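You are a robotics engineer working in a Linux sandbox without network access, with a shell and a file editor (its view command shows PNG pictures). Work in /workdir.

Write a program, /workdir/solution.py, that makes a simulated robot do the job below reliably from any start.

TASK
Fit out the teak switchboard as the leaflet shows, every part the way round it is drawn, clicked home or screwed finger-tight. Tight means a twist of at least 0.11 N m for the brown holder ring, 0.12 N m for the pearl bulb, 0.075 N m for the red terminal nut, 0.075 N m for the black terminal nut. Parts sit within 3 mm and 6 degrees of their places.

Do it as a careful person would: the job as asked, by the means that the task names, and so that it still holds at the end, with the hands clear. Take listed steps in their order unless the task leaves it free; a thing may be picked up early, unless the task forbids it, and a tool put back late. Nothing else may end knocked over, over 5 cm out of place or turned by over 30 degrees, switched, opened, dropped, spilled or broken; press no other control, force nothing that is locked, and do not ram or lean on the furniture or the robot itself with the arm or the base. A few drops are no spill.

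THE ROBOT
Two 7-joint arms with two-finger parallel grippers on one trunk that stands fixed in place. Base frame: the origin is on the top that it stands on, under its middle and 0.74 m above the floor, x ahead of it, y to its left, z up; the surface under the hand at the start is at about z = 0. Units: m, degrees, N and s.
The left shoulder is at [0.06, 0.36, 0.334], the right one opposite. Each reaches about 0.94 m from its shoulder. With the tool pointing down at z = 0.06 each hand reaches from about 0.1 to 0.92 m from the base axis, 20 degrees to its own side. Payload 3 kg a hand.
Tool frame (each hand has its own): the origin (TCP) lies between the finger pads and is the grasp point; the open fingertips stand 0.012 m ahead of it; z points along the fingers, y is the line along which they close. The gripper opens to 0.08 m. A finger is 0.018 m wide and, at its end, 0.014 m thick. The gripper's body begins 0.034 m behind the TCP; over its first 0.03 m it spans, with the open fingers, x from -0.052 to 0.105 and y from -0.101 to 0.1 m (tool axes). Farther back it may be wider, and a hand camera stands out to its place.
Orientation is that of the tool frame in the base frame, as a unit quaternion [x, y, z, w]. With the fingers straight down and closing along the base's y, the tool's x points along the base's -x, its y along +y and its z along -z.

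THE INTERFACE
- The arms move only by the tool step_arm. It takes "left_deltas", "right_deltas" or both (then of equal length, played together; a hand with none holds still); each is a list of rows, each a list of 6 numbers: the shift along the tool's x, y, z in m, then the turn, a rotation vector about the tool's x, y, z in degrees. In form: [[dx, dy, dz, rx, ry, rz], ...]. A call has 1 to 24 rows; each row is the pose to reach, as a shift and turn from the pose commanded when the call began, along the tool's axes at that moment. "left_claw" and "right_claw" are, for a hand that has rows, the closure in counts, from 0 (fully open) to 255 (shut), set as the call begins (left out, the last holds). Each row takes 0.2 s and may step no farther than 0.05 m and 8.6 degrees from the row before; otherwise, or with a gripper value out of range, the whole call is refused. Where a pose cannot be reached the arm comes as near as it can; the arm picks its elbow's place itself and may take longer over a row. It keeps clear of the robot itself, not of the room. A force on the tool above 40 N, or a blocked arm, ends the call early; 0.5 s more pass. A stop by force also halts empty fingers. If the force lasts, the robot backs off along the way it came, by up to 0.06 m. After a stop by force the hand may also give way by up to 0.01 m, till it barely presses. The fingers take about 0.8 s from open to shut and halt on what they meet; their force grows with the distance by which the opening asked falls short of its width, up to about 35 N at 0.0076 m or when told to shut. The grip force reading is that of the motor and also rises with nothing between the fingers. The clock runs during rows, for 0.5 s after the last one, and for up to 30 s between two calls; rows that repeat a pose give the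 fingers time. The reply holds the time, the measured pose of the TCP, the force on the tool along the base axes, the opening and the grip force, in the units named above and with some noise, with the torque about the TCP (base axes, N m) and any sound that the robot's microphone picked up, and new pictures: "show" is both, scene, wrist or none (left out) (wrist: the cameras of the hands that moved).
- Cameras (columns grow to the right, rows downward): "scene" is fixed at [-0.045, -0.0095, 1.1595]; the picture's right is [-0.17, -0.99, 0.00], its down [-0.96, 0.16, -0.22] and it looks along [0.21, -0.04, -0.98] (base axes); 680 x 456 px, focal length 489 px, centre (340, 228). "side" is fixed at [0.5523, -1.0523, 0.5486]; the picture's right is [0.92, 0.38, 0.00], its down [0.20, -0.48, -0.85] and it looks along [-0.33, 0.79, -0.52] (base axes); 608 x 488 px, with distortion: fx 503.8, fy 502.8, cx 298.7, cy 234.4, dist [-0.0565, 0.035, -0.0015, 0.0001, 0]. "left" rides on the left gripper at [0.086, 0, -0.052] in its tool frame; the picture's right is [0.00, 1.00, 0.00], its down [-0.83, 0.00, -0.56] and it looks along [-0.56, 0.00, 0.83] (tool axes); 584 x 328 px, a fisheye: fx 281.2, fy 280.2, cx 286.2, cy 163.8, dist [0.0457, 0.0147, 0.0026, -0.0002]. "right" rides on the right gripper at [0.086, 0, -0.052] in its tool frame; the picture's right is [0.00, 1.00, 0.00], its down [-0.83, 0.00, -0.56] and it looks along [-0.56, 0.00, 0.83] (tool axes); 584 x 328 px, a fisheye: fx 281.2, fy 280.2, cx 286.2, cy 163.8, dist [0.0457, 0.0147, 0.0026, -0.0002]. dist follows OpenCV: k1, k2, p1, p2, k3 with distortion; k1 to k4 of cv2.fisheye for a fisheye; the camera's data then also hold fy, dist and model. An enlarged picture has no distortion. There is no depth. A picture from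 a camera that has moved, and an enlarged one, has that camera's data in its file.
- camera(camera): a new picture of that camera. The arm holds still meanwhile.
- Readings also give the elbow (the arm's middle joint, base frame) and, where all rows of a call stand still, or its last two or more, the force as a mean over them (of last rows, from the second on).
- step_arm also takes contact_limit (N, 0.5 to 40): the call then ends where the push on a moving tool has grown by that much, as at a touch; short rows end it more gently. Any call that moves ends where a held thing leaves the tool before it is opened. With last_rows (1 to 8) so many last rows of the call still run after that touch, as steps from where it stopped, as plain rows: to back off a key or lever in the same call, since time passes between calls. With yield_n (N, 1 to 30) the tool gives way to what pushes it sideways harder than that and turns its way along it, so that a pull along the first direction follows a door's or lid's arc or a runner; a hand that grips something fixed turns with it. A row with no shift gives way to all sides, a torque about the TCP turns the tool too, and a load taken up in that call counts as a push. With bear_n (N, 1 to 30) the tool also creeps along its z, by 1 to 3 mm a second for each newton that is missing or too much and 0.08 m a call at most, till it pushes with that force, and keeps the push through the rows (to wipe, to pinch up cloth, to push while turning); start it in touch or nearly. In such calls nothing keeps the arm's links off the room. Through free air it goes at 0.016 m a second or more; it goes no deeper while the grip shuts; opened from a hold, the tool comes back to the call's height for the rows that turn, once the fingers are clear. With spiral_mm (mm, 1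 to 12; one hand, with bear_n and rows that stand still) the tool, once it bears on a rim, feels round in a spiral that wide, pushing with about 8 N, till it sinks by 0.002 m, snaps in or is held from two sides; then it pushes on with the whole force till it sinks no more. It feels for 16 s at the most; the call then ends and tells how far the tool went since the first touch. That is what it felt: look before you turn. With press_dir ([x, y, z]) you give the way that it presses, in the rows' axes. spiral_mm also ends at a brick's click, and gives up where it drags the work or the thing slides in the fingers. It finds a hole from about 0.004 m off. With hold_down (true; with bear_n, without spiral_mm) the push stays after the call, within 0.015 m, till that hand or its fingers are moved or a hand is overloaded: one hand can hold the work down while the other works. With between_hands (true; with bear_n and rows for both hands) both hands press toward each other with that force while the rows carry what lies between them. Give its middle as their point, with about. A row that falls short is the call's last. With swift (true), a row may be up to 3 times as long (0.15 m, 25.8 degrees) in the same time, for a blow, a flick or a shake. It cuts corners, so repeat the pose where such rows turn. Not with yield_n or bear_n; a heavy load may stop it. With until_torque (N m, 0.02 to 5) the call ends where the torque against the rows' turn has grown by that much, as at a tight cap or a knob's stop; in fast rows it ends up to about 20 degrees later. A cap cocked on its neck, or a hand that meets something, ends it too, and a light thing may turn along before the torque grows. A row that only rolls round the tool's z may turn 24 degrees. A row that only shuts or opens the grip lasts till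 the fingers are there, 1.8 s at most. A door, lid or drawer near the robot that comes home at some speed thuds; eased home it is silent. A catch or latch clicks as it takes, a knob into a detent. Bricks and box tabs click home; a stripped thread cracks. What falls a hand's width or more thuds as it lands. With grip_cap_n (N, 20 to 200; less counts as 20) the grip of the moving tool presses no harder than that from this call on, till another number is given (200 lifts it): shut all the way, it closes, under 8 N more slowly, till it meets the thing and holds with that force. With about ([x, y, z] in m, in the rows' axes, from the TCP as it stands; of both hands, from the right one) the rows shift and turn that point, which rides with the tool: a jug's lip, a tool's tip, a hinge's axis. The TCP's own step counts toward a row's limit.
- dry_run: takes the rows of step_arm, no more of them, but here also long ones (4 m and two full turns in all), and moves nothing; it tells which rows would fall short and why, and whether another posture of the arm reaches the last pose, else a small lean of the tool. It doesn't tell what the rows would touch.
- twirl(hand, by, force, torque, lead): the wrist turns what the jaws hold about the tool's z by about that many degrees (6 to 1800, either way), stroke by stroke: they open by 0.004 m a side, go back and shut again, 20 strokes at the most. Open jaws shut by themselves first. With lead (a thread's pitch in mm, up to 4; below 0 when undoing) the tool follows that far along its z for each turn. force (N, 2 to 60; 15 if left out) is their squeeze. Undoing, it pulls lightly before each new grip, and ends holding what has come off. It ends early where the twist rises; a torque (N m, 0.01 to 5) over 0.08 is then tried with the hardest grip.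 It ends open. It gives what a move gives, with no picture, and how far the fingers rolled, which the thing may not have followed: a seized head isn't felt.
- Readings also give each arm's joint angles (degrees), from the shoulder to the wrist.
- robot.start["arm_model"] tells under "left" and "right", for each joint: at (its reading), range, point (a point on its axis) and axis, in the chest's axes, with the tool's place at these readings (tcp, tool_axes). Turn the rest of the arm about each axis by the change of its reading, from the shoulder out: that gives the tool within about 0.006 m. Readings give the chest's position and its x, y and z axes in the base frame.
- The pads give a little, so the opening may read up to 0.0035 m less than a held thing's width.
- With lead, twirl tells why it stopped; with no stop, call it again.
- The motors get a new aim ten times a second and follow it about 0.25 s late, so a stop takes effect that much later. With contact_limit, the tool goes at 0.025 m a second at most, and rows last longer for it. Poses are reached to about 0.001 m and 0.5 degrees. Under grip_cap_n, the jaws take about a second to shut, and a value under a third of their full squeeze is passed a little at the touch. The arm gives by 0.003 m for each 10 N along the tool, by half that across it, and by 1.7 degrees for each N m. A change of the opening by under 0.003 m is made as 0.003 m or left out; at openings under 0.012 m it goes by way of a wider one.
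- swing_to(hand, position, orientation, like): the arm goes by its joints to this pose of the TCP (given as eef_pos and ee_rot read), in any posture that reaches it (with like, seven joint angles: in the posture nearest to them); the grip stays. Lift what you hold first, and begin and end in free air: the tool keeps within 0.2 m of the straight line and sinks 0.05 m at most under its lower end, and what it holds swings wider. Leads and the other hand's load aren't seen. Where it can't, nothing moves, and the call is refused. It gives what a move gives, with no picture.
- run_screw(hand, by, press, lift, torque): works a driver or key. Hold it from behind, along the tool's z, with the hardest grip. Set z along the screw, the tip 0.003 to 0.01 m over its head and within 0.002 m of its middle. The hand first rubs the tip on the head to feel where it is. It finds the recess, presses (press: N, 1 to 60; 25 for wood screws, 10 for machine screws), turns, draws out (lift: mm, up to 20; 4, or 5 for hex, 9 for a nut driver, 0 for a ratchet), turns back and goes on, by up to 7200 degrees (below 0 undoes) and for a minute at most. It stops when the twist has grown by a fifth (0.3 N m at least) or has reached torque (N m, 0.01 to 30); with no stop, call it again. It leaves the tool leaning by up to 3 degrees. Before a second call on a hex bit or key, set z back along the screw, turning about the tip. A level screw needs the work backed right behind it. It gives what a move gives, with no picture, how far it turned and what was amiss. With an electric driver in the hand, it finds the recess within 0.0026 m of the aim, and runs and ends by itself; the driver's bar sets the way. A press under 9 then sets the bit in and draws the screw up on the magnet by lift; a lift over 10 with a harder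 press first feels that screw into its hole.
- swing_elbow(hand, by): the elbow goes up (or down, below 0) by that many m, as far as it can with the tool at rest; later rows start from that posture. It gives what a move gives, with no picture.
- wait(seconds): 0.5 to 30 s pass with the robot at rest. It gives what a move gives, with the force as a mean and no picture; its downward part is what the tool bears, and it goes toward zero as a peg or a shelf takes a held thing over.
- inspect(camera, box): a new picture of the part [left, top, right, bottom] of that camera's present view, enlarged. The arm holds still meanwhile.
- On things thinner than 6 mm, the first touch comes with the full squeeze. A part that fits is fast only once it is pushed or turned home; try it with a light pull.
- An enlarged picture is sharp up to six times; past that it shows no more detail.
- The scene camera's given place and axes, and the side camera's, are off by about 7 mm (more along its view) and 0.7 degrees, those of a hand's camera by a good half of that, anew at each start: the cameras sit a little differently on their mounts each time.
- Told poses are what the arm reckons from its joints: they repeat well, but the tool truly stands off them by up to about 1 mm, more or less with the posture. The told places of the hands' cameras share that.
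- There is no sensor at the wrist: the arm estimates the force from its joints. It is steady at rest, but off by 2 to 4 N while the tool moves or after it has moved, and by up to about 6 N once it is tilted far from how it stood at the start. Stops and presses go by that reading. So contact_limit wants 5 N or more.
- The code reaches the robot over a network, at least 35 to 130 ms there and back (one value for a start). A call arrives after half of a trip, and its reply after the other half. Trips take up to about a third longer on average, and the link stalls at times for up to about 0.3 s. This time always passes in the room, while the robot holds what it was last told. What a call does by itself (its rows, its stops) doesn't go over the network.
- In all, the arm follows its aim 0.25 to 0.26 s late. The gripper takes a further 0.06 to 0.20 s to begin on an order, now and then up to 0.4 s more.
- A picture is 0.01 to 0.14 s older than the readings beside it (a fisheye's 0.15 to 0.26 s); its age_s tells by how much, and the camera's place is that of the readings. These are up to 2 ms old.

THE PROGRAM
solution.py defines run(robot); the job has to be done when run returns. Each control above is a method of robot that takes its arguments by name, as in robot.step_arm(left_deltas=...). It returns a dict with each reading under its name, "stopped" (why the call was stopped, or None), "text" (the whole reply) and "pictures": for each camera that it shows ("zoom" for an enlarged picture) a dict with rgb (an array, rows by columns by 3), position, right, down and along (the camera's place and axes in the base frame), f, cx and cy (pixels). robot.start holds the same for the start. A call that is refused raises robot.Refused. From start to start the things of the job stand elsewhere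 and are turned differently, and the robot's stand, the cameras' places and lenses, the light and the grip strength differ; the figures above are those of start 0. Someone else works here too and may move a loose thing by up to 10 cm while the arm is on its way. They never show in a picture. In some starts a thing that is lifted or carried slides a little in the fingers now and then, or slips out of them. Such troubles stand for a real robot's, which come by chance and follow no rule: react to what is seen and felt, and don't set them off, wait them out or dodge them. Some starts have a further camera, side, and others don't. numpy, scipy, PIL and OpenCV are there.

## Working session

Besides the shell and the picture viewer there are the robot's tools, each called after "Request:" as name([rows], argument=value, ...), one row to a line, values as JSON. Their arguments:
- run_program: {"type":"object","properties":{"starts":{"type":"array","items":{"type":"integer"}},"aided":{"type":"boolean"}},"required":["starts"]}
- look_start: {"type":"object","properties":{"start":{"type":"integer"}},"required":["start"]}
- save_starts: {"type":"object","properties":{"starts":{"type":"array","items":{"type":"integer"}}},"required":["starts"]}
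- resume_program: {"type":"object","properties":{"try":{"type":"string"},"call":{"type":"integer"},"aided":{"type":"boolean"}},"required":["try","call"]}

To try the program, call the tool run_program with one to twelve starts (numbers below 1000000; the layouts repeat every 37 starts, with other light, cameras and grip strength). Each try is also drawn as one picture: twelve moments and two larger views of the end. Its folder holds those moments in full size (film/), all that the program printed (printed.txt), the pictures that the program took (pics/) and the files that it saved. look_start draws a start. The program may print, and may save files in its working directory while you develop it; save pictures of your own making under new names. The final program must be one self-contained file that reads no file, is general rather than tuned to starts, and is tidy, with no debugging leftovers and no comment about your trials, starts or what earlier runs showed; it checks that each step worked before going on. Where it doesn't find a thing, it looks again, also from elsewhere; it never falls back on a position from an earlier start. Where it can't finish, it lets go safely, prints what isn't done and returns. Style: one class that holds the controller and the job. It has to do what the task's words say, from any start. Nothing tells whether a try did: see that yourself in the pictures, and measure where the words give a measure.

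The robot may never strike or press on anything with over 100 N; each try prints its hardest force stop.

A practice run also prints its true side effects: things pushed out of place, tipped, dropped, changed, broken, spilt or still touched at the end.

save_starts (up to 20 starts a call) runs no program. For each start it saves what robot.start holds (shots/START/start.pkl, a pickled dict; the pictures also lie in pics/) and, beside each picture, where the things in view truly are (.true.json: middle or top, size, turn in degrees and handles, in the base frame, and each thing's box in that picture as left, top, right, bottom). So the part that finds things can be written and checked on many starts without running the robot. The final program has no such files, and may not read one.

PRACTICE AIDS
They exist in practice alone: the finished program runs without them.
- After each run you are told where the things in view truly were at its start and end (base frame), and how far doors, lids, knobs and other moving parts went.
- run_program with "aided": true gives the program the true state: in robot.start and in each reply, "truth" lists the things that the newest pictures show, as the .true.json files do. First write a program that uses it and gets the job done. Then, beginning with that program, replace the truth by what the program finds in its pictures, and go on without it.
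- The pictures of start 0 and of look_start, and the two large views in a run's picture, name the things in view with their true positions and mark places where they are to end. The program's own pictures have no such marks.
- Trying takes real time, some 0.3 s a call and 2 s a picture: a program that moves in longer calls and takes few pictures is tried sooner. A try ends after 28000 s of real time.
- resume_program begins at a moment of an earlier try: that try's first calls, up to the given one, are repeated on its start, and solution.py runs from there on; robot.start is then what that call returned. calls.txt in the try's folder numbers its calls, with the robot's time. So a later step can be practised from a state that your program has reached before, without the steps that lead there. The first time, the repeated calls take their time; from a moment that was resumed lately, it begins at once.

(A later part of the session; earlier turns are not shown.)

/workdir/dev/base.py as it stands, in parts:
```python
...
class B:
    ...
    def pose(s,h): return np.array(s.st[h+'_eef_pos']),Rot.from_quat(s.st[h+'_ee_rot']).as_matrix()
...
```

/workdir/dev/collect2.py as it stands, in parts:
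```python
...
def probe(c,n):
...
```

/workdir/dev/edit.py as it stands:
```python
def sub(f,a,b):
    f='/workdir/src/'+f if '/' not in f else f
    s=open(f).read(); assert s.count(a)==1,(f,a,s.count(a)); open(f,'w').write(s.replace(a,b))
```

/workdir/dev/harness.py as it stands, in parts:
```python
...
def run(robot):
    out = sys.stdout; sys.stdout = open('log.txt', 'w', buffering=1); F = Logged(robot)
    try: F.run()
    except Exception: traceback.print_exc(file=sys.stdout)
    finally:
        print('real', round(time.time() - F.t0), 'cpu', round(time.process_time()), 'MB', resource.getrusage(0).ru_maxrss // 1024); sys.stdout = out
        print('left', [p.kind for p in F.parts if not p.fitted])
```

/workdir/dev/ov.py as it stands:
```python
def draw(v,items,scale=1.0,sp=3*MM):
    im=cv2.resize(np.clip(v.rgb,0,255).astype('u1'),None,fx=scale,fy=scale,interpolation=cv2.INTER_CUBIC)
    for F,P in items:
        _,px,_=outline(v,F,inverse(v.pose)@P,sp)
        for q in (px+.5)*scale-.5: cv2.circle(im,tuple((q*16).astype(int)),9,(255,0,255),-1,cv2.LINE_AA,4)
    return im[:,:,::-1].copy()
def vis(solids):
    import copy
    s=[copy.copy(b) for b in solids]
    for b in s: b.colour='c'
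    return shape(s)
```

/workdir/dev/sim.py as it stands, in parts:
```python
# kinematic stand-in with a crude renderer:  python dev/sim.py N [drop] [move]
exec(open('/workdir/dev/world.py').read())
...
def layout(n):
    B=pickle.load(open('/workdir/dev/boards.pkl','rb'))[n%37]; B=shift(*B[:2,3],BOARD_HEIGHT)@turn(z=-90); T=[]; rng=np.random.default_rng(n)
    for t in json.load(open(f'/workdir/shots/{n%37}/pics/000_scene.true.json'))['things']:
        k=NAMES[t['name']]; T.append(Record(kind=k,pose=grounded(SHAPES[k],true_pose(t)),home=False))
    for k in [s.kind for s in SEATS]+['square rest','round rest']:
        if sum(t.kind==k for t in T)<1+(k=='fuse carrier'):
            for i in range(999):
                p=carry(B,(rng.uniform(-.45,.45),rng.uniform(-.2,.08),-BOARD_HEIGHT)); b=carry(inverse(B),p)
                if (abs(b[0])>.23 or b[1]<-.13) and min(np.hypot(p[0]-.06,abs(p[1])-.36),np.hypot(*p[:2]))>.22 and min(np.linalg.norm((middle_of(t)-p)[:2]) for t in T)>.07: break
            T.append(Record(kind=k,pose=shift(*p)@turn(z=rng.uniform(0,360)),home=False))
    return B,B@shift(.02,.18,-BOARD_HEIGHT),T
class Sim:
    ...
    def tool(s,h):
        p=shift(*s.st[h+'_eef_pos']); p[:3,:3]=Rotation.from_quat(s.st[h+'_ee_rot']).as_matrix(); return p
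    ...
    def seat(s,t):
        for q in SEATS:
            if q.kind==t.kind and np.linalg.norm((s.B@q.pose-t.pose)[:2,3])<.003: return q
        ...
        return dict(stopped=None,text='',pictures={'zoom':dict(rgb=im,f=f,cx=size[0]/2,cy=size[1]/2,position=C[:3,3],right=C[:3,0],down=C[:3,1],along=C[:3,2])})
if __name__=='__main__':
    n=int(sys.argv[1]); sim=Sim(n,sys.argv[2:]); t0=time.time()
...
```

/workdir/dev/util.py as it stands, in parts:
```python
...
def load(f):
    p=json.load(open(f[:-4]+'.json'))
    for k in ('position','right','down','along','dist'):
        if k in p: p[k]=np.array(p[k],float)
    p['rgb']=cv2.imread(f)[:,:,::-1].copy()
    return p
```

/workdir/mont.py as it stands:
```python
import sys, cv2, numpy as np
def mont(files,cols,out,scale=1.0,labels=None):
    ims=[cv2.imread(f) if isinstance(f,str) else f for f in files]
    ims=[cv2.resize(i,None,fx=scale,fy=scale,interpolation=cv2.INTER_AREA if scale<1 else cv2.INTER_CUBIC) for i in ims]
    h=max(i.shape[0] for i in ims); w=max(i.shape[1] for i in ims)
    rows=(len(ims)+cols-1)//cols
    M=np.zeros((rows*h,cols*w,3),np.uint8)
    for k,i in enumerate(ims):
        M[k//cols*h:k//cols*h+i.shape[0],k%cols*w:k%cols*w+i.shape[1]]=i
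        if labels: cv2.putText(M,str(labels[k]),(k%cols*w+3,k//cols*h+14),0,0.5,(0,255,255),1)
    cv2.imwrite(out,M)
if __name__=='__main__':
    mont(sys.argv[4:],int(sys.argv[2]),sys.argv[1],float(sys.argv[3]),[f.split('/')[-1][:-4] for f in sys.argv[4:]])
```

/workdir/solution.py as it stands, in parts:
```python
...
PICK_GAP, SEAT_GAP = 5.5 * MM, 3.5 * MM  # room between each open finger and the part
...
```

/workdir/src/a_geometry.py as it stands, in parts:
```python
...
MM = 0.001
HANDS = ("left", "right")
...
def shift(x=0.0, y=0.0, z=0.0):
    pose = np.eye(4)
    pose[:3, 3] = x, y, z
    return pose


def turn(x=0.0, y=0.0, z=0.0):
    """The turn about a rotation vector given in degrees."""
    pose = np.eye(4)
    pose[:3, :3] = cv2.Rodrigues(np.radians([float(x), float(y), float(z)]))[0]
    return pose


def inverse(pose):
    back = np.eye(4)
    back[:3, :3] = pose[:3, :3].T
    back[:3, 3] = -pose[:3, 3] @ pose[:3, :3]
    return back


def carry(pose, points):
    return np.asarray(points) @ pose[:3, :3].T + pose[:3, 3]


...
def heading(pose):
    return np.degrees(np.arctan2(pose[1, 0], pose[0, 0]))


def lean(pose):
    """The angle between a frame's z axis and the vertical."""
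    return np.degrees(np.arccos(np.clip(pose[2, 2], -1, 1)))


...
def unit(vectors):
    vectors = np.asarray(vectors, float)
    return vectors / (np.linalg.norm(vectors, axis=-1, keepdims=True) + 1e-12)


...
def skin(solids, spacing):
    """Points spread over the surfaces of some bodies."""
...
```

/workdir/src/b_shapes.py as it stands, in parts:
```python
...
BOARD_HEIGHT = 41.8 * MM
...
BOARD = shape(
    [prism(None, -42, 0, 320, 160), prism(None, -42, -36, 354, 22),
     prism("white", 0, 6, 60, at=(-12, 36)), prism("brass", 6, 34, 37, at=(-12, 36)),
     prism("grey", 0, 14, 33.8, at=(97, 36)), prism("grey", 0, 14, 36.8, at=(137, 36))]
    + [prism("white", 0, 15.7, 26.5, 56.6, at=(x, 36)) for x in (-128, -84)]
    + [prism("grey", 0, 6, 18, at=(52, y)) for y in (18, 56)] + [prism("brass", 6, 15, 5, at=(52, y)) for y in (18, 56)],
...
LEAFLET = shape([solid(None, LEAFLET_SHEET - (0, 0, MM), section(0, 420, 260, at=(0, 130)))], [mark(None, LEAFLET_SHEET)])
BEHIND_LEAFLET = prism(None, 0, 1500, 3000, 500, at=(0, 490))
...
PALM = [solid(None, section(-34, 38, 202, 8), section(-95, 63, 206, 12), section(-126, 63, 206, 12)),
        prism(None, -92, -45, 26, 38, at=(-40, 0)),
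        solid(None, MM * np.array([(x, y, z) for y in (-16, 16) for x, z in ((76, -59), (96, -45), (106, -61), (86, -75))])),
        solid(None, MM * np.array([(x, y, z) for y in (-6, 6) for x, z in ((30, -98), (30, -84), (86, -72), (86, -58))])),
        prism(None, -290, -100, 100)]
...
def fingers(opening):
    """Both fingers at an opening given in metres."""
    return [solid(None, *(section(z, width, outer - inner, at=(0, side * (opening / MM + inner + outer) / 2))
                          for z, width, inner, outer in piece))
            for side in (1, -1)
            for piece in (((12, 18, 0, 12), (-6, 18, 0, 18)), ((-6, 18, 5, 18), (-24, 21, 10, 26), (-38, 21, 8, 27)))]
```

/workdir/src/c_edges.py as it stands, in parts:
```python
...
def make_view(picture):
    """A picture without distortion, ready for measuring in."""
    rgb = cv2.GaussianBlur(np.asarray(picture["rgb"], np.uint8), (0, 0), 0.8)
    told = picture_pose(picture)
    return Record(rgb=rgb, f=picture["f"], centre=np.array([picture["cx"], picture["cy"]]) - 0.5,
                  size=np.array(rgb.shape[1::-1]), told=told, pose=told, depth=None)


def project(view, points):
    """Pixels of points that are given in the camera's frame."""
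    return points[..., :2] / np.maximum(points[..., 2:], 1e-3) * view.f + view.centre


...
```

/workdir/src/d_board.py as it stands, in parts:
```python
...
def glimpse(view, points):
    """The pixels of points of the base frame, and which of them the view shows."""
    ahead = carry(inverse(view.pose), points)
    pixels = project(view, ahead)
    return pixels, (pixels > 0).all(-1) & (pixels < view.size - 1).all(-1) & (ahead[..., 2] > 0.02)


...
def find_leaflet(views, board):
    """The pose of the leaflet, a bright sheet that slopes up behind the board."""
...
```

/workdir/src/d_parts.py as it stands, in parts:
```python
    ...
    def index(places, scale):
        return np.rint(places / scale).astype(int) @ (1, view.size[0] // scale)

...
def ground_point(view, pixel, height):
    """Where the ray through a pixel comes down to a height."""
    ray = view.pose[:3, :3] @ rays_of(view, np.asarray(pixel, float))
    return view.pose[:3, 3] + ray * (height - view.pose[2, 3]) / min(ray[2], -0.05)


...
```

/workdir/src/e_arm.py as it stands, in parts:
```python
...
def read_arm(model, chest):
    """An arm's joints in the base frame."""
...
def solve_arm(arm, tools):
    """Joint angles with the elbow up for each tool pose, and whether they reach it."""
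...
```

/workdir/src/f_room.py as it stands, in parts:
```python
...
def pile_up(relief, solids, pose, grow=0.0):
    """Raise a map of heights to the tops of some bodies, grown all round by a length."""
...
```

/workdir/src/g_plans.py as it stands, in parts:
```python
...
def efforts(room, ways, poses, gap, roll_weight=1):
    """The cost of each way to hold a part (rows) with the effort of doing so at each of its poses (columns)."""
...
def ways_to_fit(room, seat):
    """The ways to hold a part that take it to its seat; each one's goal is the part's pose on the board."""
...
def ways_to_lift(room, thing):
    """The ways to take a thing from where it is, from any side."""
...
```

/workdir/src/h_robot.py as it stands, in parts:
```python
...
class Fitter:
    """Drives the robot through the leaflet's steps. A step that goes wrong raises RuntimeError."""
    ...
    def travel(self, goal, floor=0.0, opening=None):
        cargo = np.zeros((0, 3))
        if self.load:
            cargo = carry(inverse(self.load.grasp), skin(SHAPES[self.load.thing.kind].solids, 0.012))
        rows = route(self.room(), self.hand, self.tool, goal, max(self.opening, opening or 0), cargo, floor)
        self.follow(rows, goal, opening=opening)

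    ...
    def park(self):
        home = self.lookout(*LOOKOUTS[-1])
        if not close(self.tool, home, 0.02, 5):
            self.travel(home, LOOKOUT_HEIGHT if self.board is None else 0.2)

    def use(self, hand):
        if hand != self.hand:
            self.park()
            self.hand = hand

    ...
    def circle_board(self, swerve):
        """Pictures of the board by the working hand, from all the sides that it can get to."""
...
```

```bash
cd /workdir; export OMP_NUM_THREADS=1 OPENBLAS_NUM_THREADS=1; cat > dev/mklay.py <<'E'
exec(open('/workdir/dev/world.py').read())
import json
from scipy.optimize import least_squares
B0=pickle.load(open('dev/boards.pkl','rb')); cal={int(k.split('start')[1]):v for k,v in pickle.load(open('dev/cal.pkl','rb')).items()}; out={}
for n in range(37):
    v=make_view(pickle.load(open(f'shots/{n}/start.pkl','rb'))['pictures']['scene']); T=[t for t in json.load(open(f'shots/{n}/pics/000_scene.true.json'))['things'] if t.get('box')]
    P=np.array([t['centre'] for t in T]); Q=np.array([np.add(t['box'][:2],t['box'][2:])/2-.5 for t in T])
    x=least_squares(lambda x:np.r_[(project(v,carry(inverse(v.told@turn(*x[:3])@shift(z=x[3]*.01)),P))-Q).ravel(),x*.3],np.zeros(4),loss='cauchy').x
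    px=glimpse(v,B0[n][:3,3])[0]; v.pose=v.told@turn(*x[:3])@shift(z=x[3]*.01); B=shift(*ground_point(v,px,BOARD_HEIGHT))@turn(z=-90)
    L,sp=find_leaflet([v],B); d=inverse(B)@L; print(n,len(T),np.int32(B[:2,3]*1e3),np.int32(d[:2,3]*1e3),round(heading(d)),round(sp,2),end='')
    if n in cal: print(' *',np.int32((B-cal[n][0])[:2,3]*1e3),np.int32((L-cal[n][2])[:2,3]*1e3),end=''); B,L=cal[n][0],cal[n][2]
    out[n]=B,L; print(end=' | ')
pickle.dump(out,open('dev/lay.pkl','wb'))
E
python dev/mklay.py
```

```text
0 15 [ 371 -129] [-63 178] -4 0.88 * [-8  0] [-1 -1] | 1 15 [378  19] [  0 193] 0 0.67 * [-1  0] [-2  1] | 2 16 [ 380 -129] [  5 222] 0 0.49 | 3 13 [372 169] [ 10 151] 7 0.7 * [-8  0] [-1  0] | 4 15 [ 379 -129] [  0 193] 0 0.59 | 5 13 [379 -80] [ 11 194] 0 0.64 * [0 0] [-1  0] | 6 16 [379  68] [ 51 236] -2 0.54 | 7 16 [379 -30] [-17 187] -2 0.64 * [0 0] [0 0] | 8 16 [379 -29] [  0 194] 0 0.6 * [-1  0] [0 0] | 9 16 [380  69] [ 35 183] -2 0.66 * [1 0] [1 0] | 10 16 [ 328 -130] [  0 193] 0 0.61 * [-1  0] [0 0] | 11 15 [379 -30] [  0 193] 0 0.84 * [ 0 -1] [0 0] | 12 16 [379 -30] [ 69 172] 3 0.68 * [-1  0] [-2  0] | 13 15 [ 330 -179] [127 221] -1 0.57 * [0 0] [ 35 -16] | 14 16 [365  69] [  0 206] 0 0.73 | 15 13 [380 -79] [ 20 189] 1 0.75 | 16 16 [379  69] [ 31 157] -2 0.65 | 17 16 [380  19] [-18 180] -1 0.7 | 18 15 [ 379 -129] [  0 193] 0 0.59 | 19 16 [379  70] [ 42 180] -1 0.67 | 20 16 [325 -78] [  0 197] 0 0.87 | 21 16 [371  69] [ -8 187] 0 0.66 | 22 15 [369 169] [-14 203] 0 0.62 * [-10   0] [-2  0] | 23 15 [279 -79] [  0 193] 0 0.61 * [0 0] [ 0 -1] | 24 15 [329 -80] [-18 181] -3 0.52 | 25 16 [379  70] [-20 183] 2 0.87 | 26 16 [ 369 -129] [  0 203] 0 0.55 | 27 16 [379  69] [-56 145] -8 0.75 | 28 16 [368  19] [  0 204] 1 0.62 | 29 16 [379  70] [121 184] 1 0.73 | 30 16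 [379  69] [ 15 185] -1 0.82 | 31 16 [378 -30] [-51 160] 0 0.52 | 32 16 [366 -79] [-30 196] 2 0.61 * [-13   0] [0 0] | 33 16 [379 -80] [-12 188] 0 0.78 | 34 15 [ 378 -129] [  0 193] 0 0.72 | 35 14 [379  69] [  5 162] 7 0.49 | 36 16 [365  69] [  0 209] 0 0.74 | 
```

```bash
cd /workdir; export OMP_NUM_THREADS=1 OPENBLAS_NUM_THREADS=1; python - <<'E'
exec(open('dev/edit.py').read())
f='dev/sim.py'
sub(f,"B=pickle.load(open('/workdir/dev/boards.pkl','rb'))[n%37]; B=shift(*B[:2,3],BOARD_HEIGHT)@turn(z=-90);","B,L=pickle.load(open('/workdir/dev/lay.pkl','rb'))[n%37]; B[0,3]=.38+.05*round((B[0,3]-.38)/.05);")
sub(f,"return B,B@shift(.02,.18,-BOARD_HEIGHT),T","return B,L,T")
sub(f,"if __name__=='__main__':","if sys.argv[0].endswith('sim.py'):")
E
cat > dev/plan.py <<'E'
# planning only, perception replaced by truth
exec(open('/workdir/dev/sim.py').read())
class Blind(Fitter):
    def get_bearings(s,sw):
        R=s.robot; s.board=R.B
        for s.hand in HANDS: s.park()
        pile_up(s.relief,[*LEAFLET.solids,BEHIND_LEAFLET],R.L,3*MM); pile_up(s.relief,BOARD.solids,R.B)
        for h in HANDS: s.use(h); s.eyes[h].board=R.B; print(len(s.circle_board(0)),end='')
        left=list(R.T)
        for t in s.things:
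            i=[u.kind for u in left].index(t.kind); t.true=left.pop(i); t.pose=t.true.pose; t.lost=False
    def look(s,*a): pass
    def take_stock(s,*a,**k): pass
    def examine(s,t): t.pose=t.true.pose
    def look_at(s,t): pass
    def measure(s,t,*a): t.pose=t.true.pose
    def see_load(s): pass
    def search(s,t): print(' GIVEUP',t.kind,t.true.pose[:2,3].round(3),end=''); raise KeyboardInterrupt
    def advance(s,p):
        try: return super().advance(p)
        except KeyboardInterrupt: p.fitted=True; p.pose=p.true.pose=s.board@p.seat.pose; p.true.home=True; return True
    def aim(s):
        l=s.load; s.travel(shift(z=l.thing.seat.depth+.002)@s.board@l.goal@l.grasp); return s.board@l.goal
    def pick(s,t,w):
        if w.goal is None or w.cost>4.5: print(f" {t.kind[:3]}{t.kind.split()[-1][0]}{'*' if w.goal is None else ':'}{w.cost:.0f}",end='')
        super().pick(t,w)
import builtins; said=set()
def print(*a,end=' '):
    if a and str(a[0]).startswith(('!!','Setb')):
        if (n,*a[:2]) in said: return
        said.add((n,*a[:2]))
    if not(a and str(a[0]).startswith('The sw')): builtins.print(*a,end=end,flush=True)
for n in map(int,sys.argv[1:]):
    t=time.time(); S=Sim(n); print(f'\n{n}:'); Blind(S).run(); print(f" ({S.st['time_s']:.0f}s {time.time()-t:.0f})")
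E
(timeout 570 python dev/plan.py $(seq 0 18) > /tmp/p1.txt 2>&1 & timeout 570 python dev/plan.py $(seq 19 36) > /tmp/p2.txt 2>&1; wait); cat /tmp/p1.txt /tmp/p2.txt | cut -c1-330
```

```text
0: 44 gres*3 regr*0 outo*0 bluc*0 test*2Stopped: no way to go on was found. Not fitted: knob, holder ring, bulb.  (1085s 51) 
1: 44 regr*0 outo*1 test*1 blan*1Stopped: no way to go on was found. Not fitted: fuse carrier, fuse carrier, orange pilot light, blue pilot light, red nut, black nut, grey capacitor, blue capacitor, tester, knob, holder ring, bulb.  (408s 31) 
2: 44 whis*1 gres*1 regr*0 grec*2 test*3 (1064s 29) 
3: 44 reds*1Stopped: no way to go on was found. Not fitted: white switch, green switch, regulator, outlet, fuse carrier, fuse carrier, orange pilot light, blue pilot light, red nut, black nut, grey capacitor, blue capacitor, tester, knob, holder ring, bulb.  (303s 22) 
4: 44 gres*1 regr*1 fusc*1 test*2Stopped: no way to go on was found. Not fitted: red nut, black nut, grey capacitor, blue capacitor, tester, knob, holder ring, bulb.  (579s 39) 
5: 44 outo*1Stopped: no way to go on was found. Not fitted: black nut, grey capacitor, blue capacitor, tester, knob, holder ring, bulb.  (654s 27) 
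6: 44 gres*3 regr*1 test*1 holr*1 (1016s 24) 
7: 44Stopped: no way to go on was found. Not fitted: white switch, green switch, regulator, outlet, fuse carrier, fuse carrier, orange pilot light, blue pilot light, red nut, black nut, grey capacitor, blue capacitor, tester, knob, holder ring, bulb.  (247s 14) 
8: 44 test*1Stopped: no way to go on was found. Not fitted: white switch, green switch, regulator, outlet, fuse carrier, fuse carrier, orange pilot light, blue pilot light, red nut, black nut, grey capacitor, blue capacitor, tester, knob, holder ring, bulb.  (292s 18) 
9: 44 reds*1 whis*1 gres*1Stopped: no way to go on was found. Not fitted: outlet, fuse carrier, fuse carrier, orange pilot light, blue pilot light, red nut, black nut, grey capacitor, blue capacitor, tester, knob, holder ring, bulb.  (389s 24) 
10: 44 whis*3 regr*0 outo*1 redn:6 blan*3 bluc*1 test*0 test*0 test*0 test*0 test*0 test*0 test*0 test*0 test*0 test*0Stopped: no way to go on was found. Not fitted: tester, knob, holder ring, bulb.  (1018s 115) 
11: 44 reds*3 oral*1 test*1 (965s 23) 
12: 44 outo*1Stopped: no way to go on was found. Not fitted: fuse carrier, fuse carrier, orange pilot light, blue pilot light, red nut, black nut, grey capacitor, blue capacitor, tester, knob, holder ring, bulb.  (418s 25) 
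13: 44 reds*1 fusc*1Stopped: no way to go on was found. Not fitted: white switch, green switch, regulator, outlet, fuse carrier, fuse carrier, orange pilot light, blue pilot light, red nut, black nut, grey capacitor, blue capacitor, tester, knob, holder ring, bulb.  (302s 25) 
14: 44Stopped: no way to go on was found. Not fitted: white switch, green switch, regulator, outlet, fuse carrier, fuse carrier, orange pilot light, blue pilot light, red nut, black nut, grey capacitor, blue capacitor, tester, knob, holder ring, bulb.  (277s 16) 
15: 44 regr*1 outo*2 fusc*3Setback: the fingers missed the fuse carrier.  fusc*3 fusc*9 fusc*9 fusc*15 fusc*15 fusc*21 fusc*21 fusc*27 fusc*27Stopped: no way to go on was found. Not fitted: fuse carrier, orange pilot light, blue pilot light, red nut, black nut, grey capacitor, blue capacitor, tester, knob, holder ring, bulb.  (4
16: 44 fusc*2Setback: the fingers missed the fuse carrier.  fusc*2 fusc*4 fusc*6 fusc*8 fusc*10 fusc*12 fusc*14 fusc*16 fusc*16Stopped: no way to go on was found. Not fitted: fuse carrier, fuse carrier, orange pilot light, blue pilot light, red nut, black nut, grey capacitor, blue capacitor, tester, knob, holder ring, bulb.  (40
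17: 44 reds*3 test*1
19: 44 whis*1Stopped: no way to go on was found. Not fitted: blue pilot light, red nut, black nut, grey capacitor, blue capacitor, tester, knob, holder ring, bulb.  (461s 35) 
20: 44 blul*1 test*2Stopped: no way to go on was found. Not fitted: outlet, fuse carrier, fuse carrier, orange pilot light, blue pilot light, red nut, black nut, grey capacitor, blue capacitor, tester, knob, holder ring, bulb.  (392s 33) 
21: 44 reds*1 gres*1 regr*0Stopped: no way to go on was found. Not fitted: fuse carrier, orange pilot light, blue pilot light, red nut, black nut, grey capacitor, blue capacitor, tester, knob, holder ring, bulb.  (476s 34) 
22: 44 reds*1 whis*2 fusc*2Setback: the fingers missed the fuse carrier.  fusc*8 fusc*14 fusc*20 fusc*23 oral*0 test*1Stopped: no way to go on was found. Not fitted: black nut, grey capacitor, blue capacitor, tester, knob, holder ring, bulb.  (831s 68) 
23: 44 reds*1 gres*1 regr*0 outo*0 fusc*1 knok*3 bluc*1 test*2 test*0 test*0 test*1Stopped: no way to go on was found. Not fitted: fuse carrier, orange pilot light, blue pilot light, red nut, black nut, grey capacitor, blue capacitor, tester, knob, holder ring, bulb.  (666s 71) 
24: 44 reds*1Setback: the right hand has no free way.  gres*1 outo*2 test*1 test*0 test*0 test*0 test*0 test*0 test*0 test*0 test*0 test*0Stopped: no way to go on was found. Not fitted: tester, knob, holder ring, bulb.  (1042s 121) 
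25: 44 gres*2 bluc*1 test*1 holr*1 (1070s 31) 
26: 44 reds*2Stopped: no way to go on was found. Not fitted: white switch, green switch, regulator, outlet, fuse carrier, fuse carrier, orange pilot light, blue pilot light, red nut, black nut, grey capacitor, blue capacitor, tester, knob, holder ring, bulb.  (317s 22) 
27: 44 reds*1 gres*1 regr*0 fusc*1 redn*1 test*1 test*0 test*0 test*0 test*0 test*0 test*0 test*0 test*0 test*0Stopped: no way to go on was found. Not fitted: tester, knob, holder ring, bulb.  (966s 115) 
28: 44 whis*1Stopped: no way to go on was found. Not fitted: red switch, white switch, green switch, regulator, outlet, fuse carrier, fuse carrier, orange pilot light, blue pilot light, red nut, black nut, grey capacitor, blue capacitor, tester, knob, holder ring, bulb.  (228s 16) 
29: 44 regr*0 outo*2 blul*1 blan:5
```

```bash
cd /workdir; export OMP_NUM_THREADS=1 OPENBLAS_NUM_THREADS=1; cat > dev/why.py <<'E'
exec(open('/workdir/dev/sim.py').read())
def setup(n):
    R=Sim(n); s=Fitter(R); s.board=R.B; pile_up(s.relief,[*LEAFLET.solids,BEHIND_LEAFLET],R.L,3*MM); pile_up(s.relief,BOARD.solids,R.B); left=list(R.T)
    for t in s.things:
        i=[u.kind for u in left].index(t.kind); t.pose=left.pop(i).pose; t.lost=False
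    return R,s
if sys.argv[0].endswith('why.py'):
  for n in map(int,sys.argv[1:]):
    R,s=setup(n)
    for p in s.parts:
        room=s.room(p); fits=ways_to_fit(room,p.seat); c=efforts(room,fits,[p.pose],PICK_GAP).min(initial=np.inf)
        if not fits: print(n,p.kind,'NO FITS')
        elif not np.isfinite(c):
            W=ways_to_lift(room,p)
            if not W: print(n,p.kind,'no lift',np.int32(p.pose[:2,3]*1e3),'board',np.int32(carry(inverse(R.B),p.pose[:3,3])[:2]*1e3),'leaf',np.int32(carry(inverse(R.L),p.pose[:3,3])[:2]*1e3),round(heading(p.pose)))
        p.pose=R.B@p.seat.pose; p.fitted=True
E
(timeout 570 python dev/why.py $(seq 0 18) > /tmp/p1.txt 2>&1 & timeout 570 python dev/why.py $(seq 19 36) > /tmp/p2.txt 2>&1; wait); cat /tmp/p1.txt /tmp/p2.txt | cut -c1-330 | head -70
```

```text
0 knob no lift [ 484 -259] board [129 103] leaf [197 -54] 27
1 fuse carrier no lift [486 -73] board [ 92 106] leaf [ 92 -87] 35
3 white switch no lift [280 193] board [-23 -99] leaf [ -62 -239] -158
4 red nut no lift [ 535 -118] board [-11 155] leaf [-11 -38] -90
5 black nut no lift [ 153 -433] board [ 352 -227] leaf [ 343 -419] -111
7 white switch no lift [274  70] board [-101 -105] leaf [ -74 -294] -52
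7 fuse carrier no lift [ 70 222] board [-253 -309] leaf [-220 -502] 105
8 white switch no lift [276 -91] board [  61 -103] leaf [  57 -298] 26
8 fuse carrier no lift [229 394] board [-423 -151] leaf [-427 -341] 120
9 outlet no lift [  82 -141] board [ 209 -298] leaf [ 193 -473] -133
9 holder ring no lift [ 70 219] board [-150 -309] leaf [-165 -498] 6
12 fuse carrier no lift [489  -7] board [-23 109] leaf [-95 -60] -30
12 knob no lift [ 505 -153] board [122 124] leaf [ 50 -51] -36
13 white switch no lift [ 24 186] board [-366 -305] leaf [-467 -499] 139
14 white switch no lift [277 189] board [-119 -102] leaf [-119 -295] -25
15 red nut no lift [ 469 -226] board [146  88] leaf [ 124 -102] -178
18 black nut no lift [ 159 -273] board [ 143 -221] leaf [ 143 -413] -159
18 knob no lift [ 164 -405] board [ 275 -216] leaf [ 275 -408] -153
19 blue pilot light no lift [471 101] board [-30  90] leaf [-71 -90] -164
19 tester no lift [ 305 -145] board [215 -74] leaf [ 177 -251] -124
20 outlet no lift [  72 -136] board [  57 -258] leaf [  55 -450] 55
21 fuse carrier no lift [277  12] board [  57 -102] leaf [  66 -281] -28
21 tester no lift [497  67] board [  2 117] leaf [ 10 -61] 90
22 black nut no lift [339  -3] board [172 -41] leaf [ 188 -236] 26
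23 fuse carrier no lift [  84 -140] board [  59 -196] leaf [  61 -388] 155
26 white switch no lift [481 -17] board [-112  100] leaf [-113  -91] 159
26 fuse carrier no lift [275 -18] board [-111 -104] leaf [-113 -297] -24
26 tester no lift [ 234 -351] board [ 221 -145] leaf [ 220 -338] -5
28 red switch no lift [480 101] board [-81  99] leaf [-83 -91] -166
31 red nut no lift [ 201 -380] board [ 349 -179] leaf [ 400 -339] -89
32 fuse carrier no lift [493 -79] board [  0 112] leaf [ 28 -69] 5
34 tester no lift [ 476 -318] board [189  96] leaf [188 -95] -71
34 knob no lift [ 472 -241] board [111  91] leaf [ 110 -100] -179
35 fuse carrier no lift [481 188] board [-118  100] leaf [-130  -46] -21
```

```bash
cd /workdir; cat dev/t_probe.py dev/t_probe2.py; python - <<'E'
import pickle,re,collections
c=collections.Counter(); ex={}
for n in (100,101,102,103):
    L=pickle.load(open(f'/workdir/runs/012_start{n}/log.pkl','rb')); print(n,len(L))
    for P,t in L:
        k=re.sub(r'-?[0-9.]+','#',t); c[n,k]+=1; ex[n,k]=t
for (n,k),v in c.most_common(14): print(n,v,repr(ex[n,k][:420]))
E
```

```text
exec(open('/workdir/dev/world.py').read())
import re
def dist(points,solids,pose):
    p=carry(inverse(pose),points); return np.array([(p@b.planes[:,:3].T+b.planes[:,3]).max(1).min() for b in solids])
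D={}
for n in (100,101,102,103):
    st=pickle.load(open(f'shots/{n%37}/start.pkl','rb')); arms={h:read_arm(st['arm_model'][h],np.array(st['chest position'])) for h in HANDS}
    print(n,arms['left'].shoulder,arms['right'].shoulder)
    for P,t in pickle.load(open(f'runs/012_start{n}/log.pkl','rb')):
        m=re.search(r'short: row 2 \(row 2: (.*?); short by ([\d.]+) m and ([\d.]+)',t)
        if not m: continue
        T=between(P[1],P[0],[float(m[2])/.29])[0]; D.setdefault(min(n,102),[]).append((T,m[1],.04+float(m[2]),float(m[3])))
pickle.dump(D,open('dev/probe.pkl','wb'))
for n,L in D.items():
    print(n)
    for T,why,r,a in L[:26]:
        q,ok=solve_arm(arms['left'],T); S=arm_skin(arms['left'],q,T[None])[0]
        solids,pose={100:(ARM_FOOT,shift(.06,-.36)),101:(ARM_FOOT,shift(.06,.36)),102:(TRUNK,UPRIGHT)}[n]
        print(why[-12:],round(r,3),T[:3,3].round(2),q[0].round()[[1,3,5,6]],'palm',(dist(S[:len(PALM_SKIN)],solids,pose)*1e3).round(),'arm',(dist(S[len(PALM_SKIN):],solids,pose)*1e3).round())
exec(open('/workdir/dev/world.py').read())
D=pickle.load(open('dev/probe.pkl','rb'))
st=pickle.load(open(f'shots/0/start.pkl','rb')); arm=read_arm(st['arm_model']['left'],np.array(st['chest position']))
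ims=[]
for n,c in((100,(.06,-.36)),(101,(.06,.36)),(102,(0,0))):
    T=np.array([t[0] for t in D[n] if t[3]<1.5 and 'shoulder' not in t[1]]); q,ok=solve_arm(arm,T); T=T[ok]; q=q[ok]
    S=arm_skin(arm,q,T); F=carry_each(T,skin(fingers(.08),.006))
    P=np.concatenate([S[:,:len(PALM_SKIN)],F],1).reshape(-1,3); A=S[:,len(PALM_SKIN):].reshape(-1,3)
    for lo,hi in((0,.06),(.06,.12),(.12,.18),(.18,.26),(.26,.5)):
        im=np.zeros((300,300,3),'u1')
        for g in range(0,300,25): im[g,:]=50; im[:,g]=50
        for X,col in((A,(255,120,0)),(P,(0,255,255))):
            X=X[(X[:,2]>lo)&(X[:,2]<=hi)]; u=(150-(X[:,:2]-c)*500).astype(int); u=u[((u>=0)&(u<300)).all(1)]; im[u[:,0],u[:,1]]=col
        cv2.circle(im,(150,150),2,(0,0,255),-1); ims.append(im)
mont(ims,5,'v/a.png')
100 265
101 278
102 306
103 291
101 182 "left hand would fall short: row 2 (row 2: the arm would meet the robot's body; short by 0.104 m and 0.0 degrees; no clear posture reaches the last pose from here)"
103 129 "left hand would fall short: row 2 (row 2: the arm would meet the robot's body; short by 0.109 m and 0.0 degrees; no clear posture reaches the last pose from here)"
102 116 "left hand would fall short: row 2 (row 2: the arm would meet the robot's body; short by 0.014 m and 0.0 degrees; no clear posture reaches the last pose from here)"
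100 115 'left hand would fall short: row 2 (row 2: the arm would meet the other arm; short by 0.153 m and 0.0 degrees; no clear posture reaches the last pose from here)'
101 79 'left hand would fall short: row 2 (row 2: joint 4 at its end (1 is at the shoulder); short by 0.11 m and 0.0 degrees; no clear posture reaches the last pose from here)'
100 77 "left hand would fall short: row 2 (row 2: the arm would meet the robot's body; short by 0.151 m and 0.0 degrees; no clear posture reaches the last pose from here)"
102 70 "left hand would fall short: row 2 (row 2: the arm would meet the robot's body; short by 0.097 m and 0.0 degrees; no clear posture reaches the last pose from here; it does with the tool turned by [-16.0, 25.0, 0.0] degrees about the base axes)"
103 49 "left hand would fall short: row 2 (row 2: the arm would meet the robot's body; short by 0.03 m and 0.0 degrees; no clear posture reaches the last pose from here; it does with the tool turned by [24.0, 19.0, 0.0] degrees about the base axes)"
100 48 "left hand would fall short: row 1, 2 (row 1: the arm would meet the robot's body; short by 0.083 m and 12.0 degrees; no clear posture reaches the last pose from here)"
102 33 'left hand would fall short: row 1, 2 (row 1: joint 4 at its end (1 is at the shoulder); short by 0.198 m and 13.0 degrees; no clear posture reaches the last pose from here)'
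103 26 'left hand would fall short: row 1, 2 (row 1: joint 4 at its end (1 is at the shoulder); short by 0.132 m and 18.0 degrees; no clear posture reaches the last pose from here)'
100 23 'left hand would fall short: row 1, 2 (row 1: the arm is stretched; short by 0.08 m and 16.0 degrees; no clear posture reaches the last pose from here)'
103 22 "left hand would fall short: row 1, 2 (row 1: the arm would meet the robot's body; short by 0.065 m and 14.0 degrees; no clear posture reaches the last pose from here)"
102 20 "left hand would fall short: row 1, 2 (row 1: the arm would meet the robot's body; short by 0.129 m and 25.0 degrees; no clear posture reaches the last pose from here)"
```

```bash
cd /workdir; python - <<'E'
exec(open('/workdir/dev/world.py').read())
import os
ims=[]
for n,p in((5,(.153,-.433,0)),(18,(.16,-.36,0)),(31,(.2,-.38,0)),(26,(.234,-.351,0))):
    s=pickle.load(open(f'shots/{n}/start.pkl','rb'))['pictures']
    if 'side' in s:
        v=make_view(s['side']); q=np.int32(glimpse(v,np.add(p,(0,0,.06)))[0]); ims.append(cv2.resize(s['side']['rgb'][max(0,q[1]-100):q[1]+70,q[0]-110:q[0]+90,::-1],(500,425)))
    else:
        v=make_view(s['scene']); q=np.int32(glimpse(v,p)[0]); ims.append(cv2.resize(s['scene']['rgb'][q[1]-60:q[1]+60,q[0]-70:q[0]+70,::-1],(500,425)))
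mont(ims,4,'v/a.png',.8)
E
```

```text
(no output)
```

View /workdir/v/a.png

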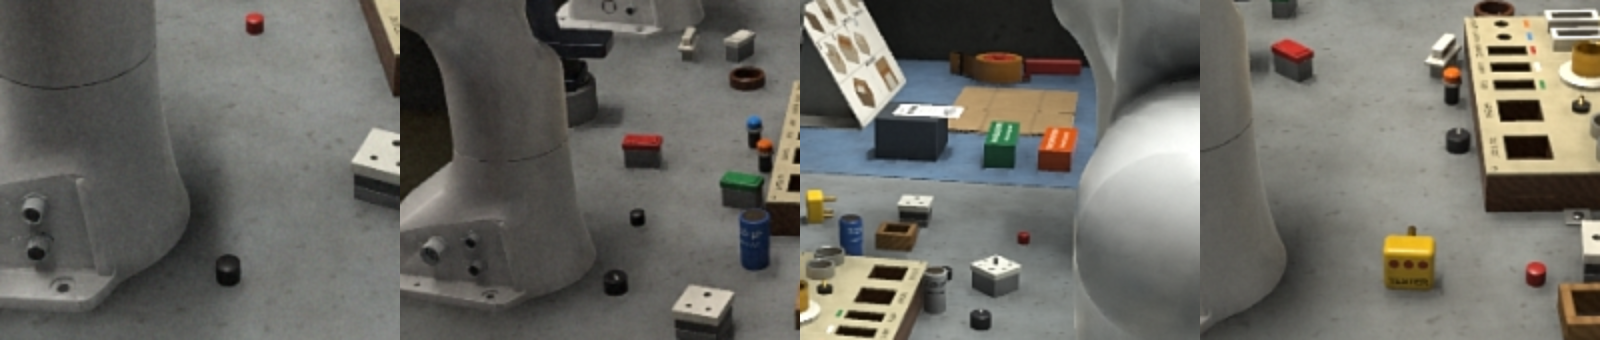

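```bash
cd /workdir; export OMP_NUM_THREADS=1 OPENBLAS_NUM_THREADS=1; cat > /tmp/pr.py <<'E'
exec(open('/workdir/dev/world.py').read())
D=pickle.load(open('dev/probe.pkl','rb'))
st=pickle.load(open(f'shots/0/start.pkl','rb')); arm=read_arm(st['arm_model']['left'],np.array(st['chest position']))
print(arm.points.round(3).tolist(),arm.at,arm.tool[:3,3])
parts=[skin([b],.008) for b in PALM]
for n,c in((101,(.06,.36)),(100,(.06,-.36))):
  rows=[]
  for T,why,r,a in D[n]:
    if a>1.5 or T[2,3]>(.045 if n==101 else .04): continue
    q,ok=solve_arm(arm,T[None]); d=[np.linalg.norm(carry(T,p)[:,:2]-c,axis=1).min() for p in parts+[skin(fingers(.08),.006)]]
    inward=T[:3,:3].T@np.r_[unit(c-T[:2,3]),0]
    rows.append((round(r*1e3),round(T[2,3]*1e3),round(180-lean(T)),inward.round(2).tolist(),why[-8:],np.int32(np.array(d)*1e3).tolist(),np.int32(q[0,[1,3,5]]).tolist()))
  print(n,'r z tilt inward why [palm block cam bracket wrist fingers] q')
  for r in sorted(rows)[:22]: print(*r)
E
python /tmp/pr.py
```

```text
[[0.06, 0.36, 0.334], [0.06, 0.36, 0.334], [0.076, 0.354, 0.65], [0.148, 0.315, 0.645], [0.474, 0.141, 0.511], [0.474, 0.141, 0.511], [0.552, 0.099, 0.404]] [ 21.6    3.09   6.44 118.99  -0.41  57.9   28.28] [0.5517 0.0991 0.3042]
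101 r z tilt inward why [palm block cam bracket wrist fingers] q
109 29 60 [0.5, -0.1, 0.86] t's body [130, 160, 100, 116, 171, 98] [21, 163, 55]
109 29 61 [0.48, 0.05, 0.88] t's body [131, 161, 103, 118, 173, 100] [22, 162, 56]
109 39 60 [0.48, 0.18, 0.86] t's body [129, 159, 100, 116, 171, 94] [19, 163, 57]
112 27 60 [0.47, 0.33, 0.82] t's body [127, 159, 100, 117, 171, 91] [21, 162, 55]
116 44 61 [0.48, -0.08, 0.87] t's body [137, 168, 110, 125, 180, 105] [18, 162, 60]
117 26 52 [0.61, -0.15, 0.78] t's body [132, 167, 92, 109, 165, 102] [16, 167, 47]
117 39 62 [0.47, -0.11, 0.88] t's body [138, 168, 111, 126, 181, 105] [20, 161, 59]
119 26 57 [0.51, 0.31, 0.8] t's body [133, 166, 102, 119, 174, 98] [20, 163, 53]
119 31 57 [0.48, 0.47, 0.74] t's body [125, 161, 101, 118, 169, 90] [19, 164, 53]
120 33 51 [0.62, 0.04, 0.78] t's body [136, 171, 96, 111, 167, 110] [14, 167, 48]
120 38 58 [0.53, -0.2, 0.83] t's body [137, 170, 105, 121, 177, 103] [17, 163, 55]
122 33 54 [0.59, -0.03, 0.8] t's body [139, 174, 101, 117, 173, 112] [16, 165, 51]
122 40 60 [0.48, -0.24, 0.84] t's body [140, 171, 112, 128, 183, 104] [19, 161, 59]
123 32 58 [0.51, -0.27, 0.81] t's body [138, 171, 108, 124, 179, 103] [19, 163, 55]
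126 20 52 [0.6, 0.17, 0.78] t's body [141, 176, 102, 118, 174, 110] [19, 165, 48]
128 23 45 [0.71, 0.02, 0.71] t's body [140, 178, 92, 108, 164, 119] [14, 169, 41]
128 34 61 [0.45, 0.39, 0.81] t's body [140, 173, 117, 133, 186, 103] [21, 160, 58]
128 37 62 [0.43, 0.36, 0.83] t's body [142, 173, 120, 136, 189, 104] [21, 159, 60]
128 41 62 [0.44, -0.37, 0.82] t's body [141, 173, 119, 135, 188, 104] [20, 160, 60]
129 22 45 [0.58, 0.56, 0.59] t's body [119, 166, 92, 109, 155, 94] [14, 170, 40]
129 31 51 [0.56, -0.43, 0.71] t's body [133, 172, 101, 119, 171, 101] [15, 166, 48]
129 37 51 [0.59, 0.35, 0.73] t's body [137, 174, 101, 118, 173, 105] [14, 167, 50]
100 r z tilt inward why [palm block cam bracket wrist fingers] q
146 26 16 [-0.93, -0.27, 0.26] t's body [131, 103, 231, 195, 124, 128] [45, 100, 28]
152 40 9 [-0.95, 0.28, 0.15] t's body [130, 103, 232, 192, 118, 135] [42, 102, 35]
155 38 2 [-0.99, 0.09, 0.04] ther arm [126, 103, 233, 188, 109, 147] [44, 98, 36]
156 24 0 [-0.99, 0.12, 0.0] t's body [123, 101, 231, 185, 106, 147] [51, 87, 41]
158 28 0 [-0.97, -0.24, 0.0] t's body [122, 102, 231, 186, 108, 143] [53, 82, 43]
159 27 0 [-0.98, -0.17, 0.0] ther arm [125, 103, 233, 187, 109, 147] [35, 119, 25]
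159 36 0 [-0.95, -0.31, 0.0] ther arm [119, 102, 230, 186, 109, 140] [32, 122, 24]
161 37 0 [-0.96, -0.27, 0.0] t's body [123, 104, 233, 188, 111, 144] [53, 81, 45]
161 39 0 [-0.89, -0.46, 0.0] t's body [111, 105, 227, 185, 111, 132] [53, 80, 45]
164 24 0 [-0.83, 0.56, 0.0] t's body [104, 110, 225, 186, 114, 127] [36, 117, 26]
168 37 36 [0.39, 0.88, 0.28] t's body [100, 181, 135, 148, 157, 116] [41, 129, -25]
171 30 0 [-0.92, 0.38, 0.0] ther arm [126, 114, 239, 197, 121, 147] [36, 115, 27]
173 29 0 [-0.73, 0.68, 0.0] t's body [98, 123, 227, 192, 123, 127] [46, 96, 36]
182 21 0 [-0.64, 0.77, 0.0] t's body [96, 136, 229, 198, 132, 128] [46, 98, 35]
184 34 0 [-0.61, -0.79, 0.0] t's body [95, 140, 229, 199, 134, 128] [36, 114, 28]
200 30 0 [0.4, -0.92, -0.0] t's body [98, 196, 167, 177, 150, 135] [33, 121, 24]
202 31 0 [0.36, -0.93, -0.0] t's body [99, 196, 173, 182, 152, 136] [35, 117, 26]
202 32 0 [0.9, -0.45, -0.0] t's body [149, 219, 106, 126, 152, 171] [42, 104, 33]
203 38 0 [-0.34, -0.94, 0.0] t's body [99, 172, 228, 209, 153, 137] [31, 123, 24]
206 22 0 [-0.0, 1.0, 0.0] t's body [103, 188, 205, 202, 156, 139] [38, 113, 28]
206 26 0 [-0.06, 1.0, 0.0] t's body [102, 187, 210, 204, 156, 138] [33, 122, 23]
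206 33 0 [-0.08, 1.0, 0.0] t's body [102, 186, 211, 204, 156, 138] [29, 129, 21]
```

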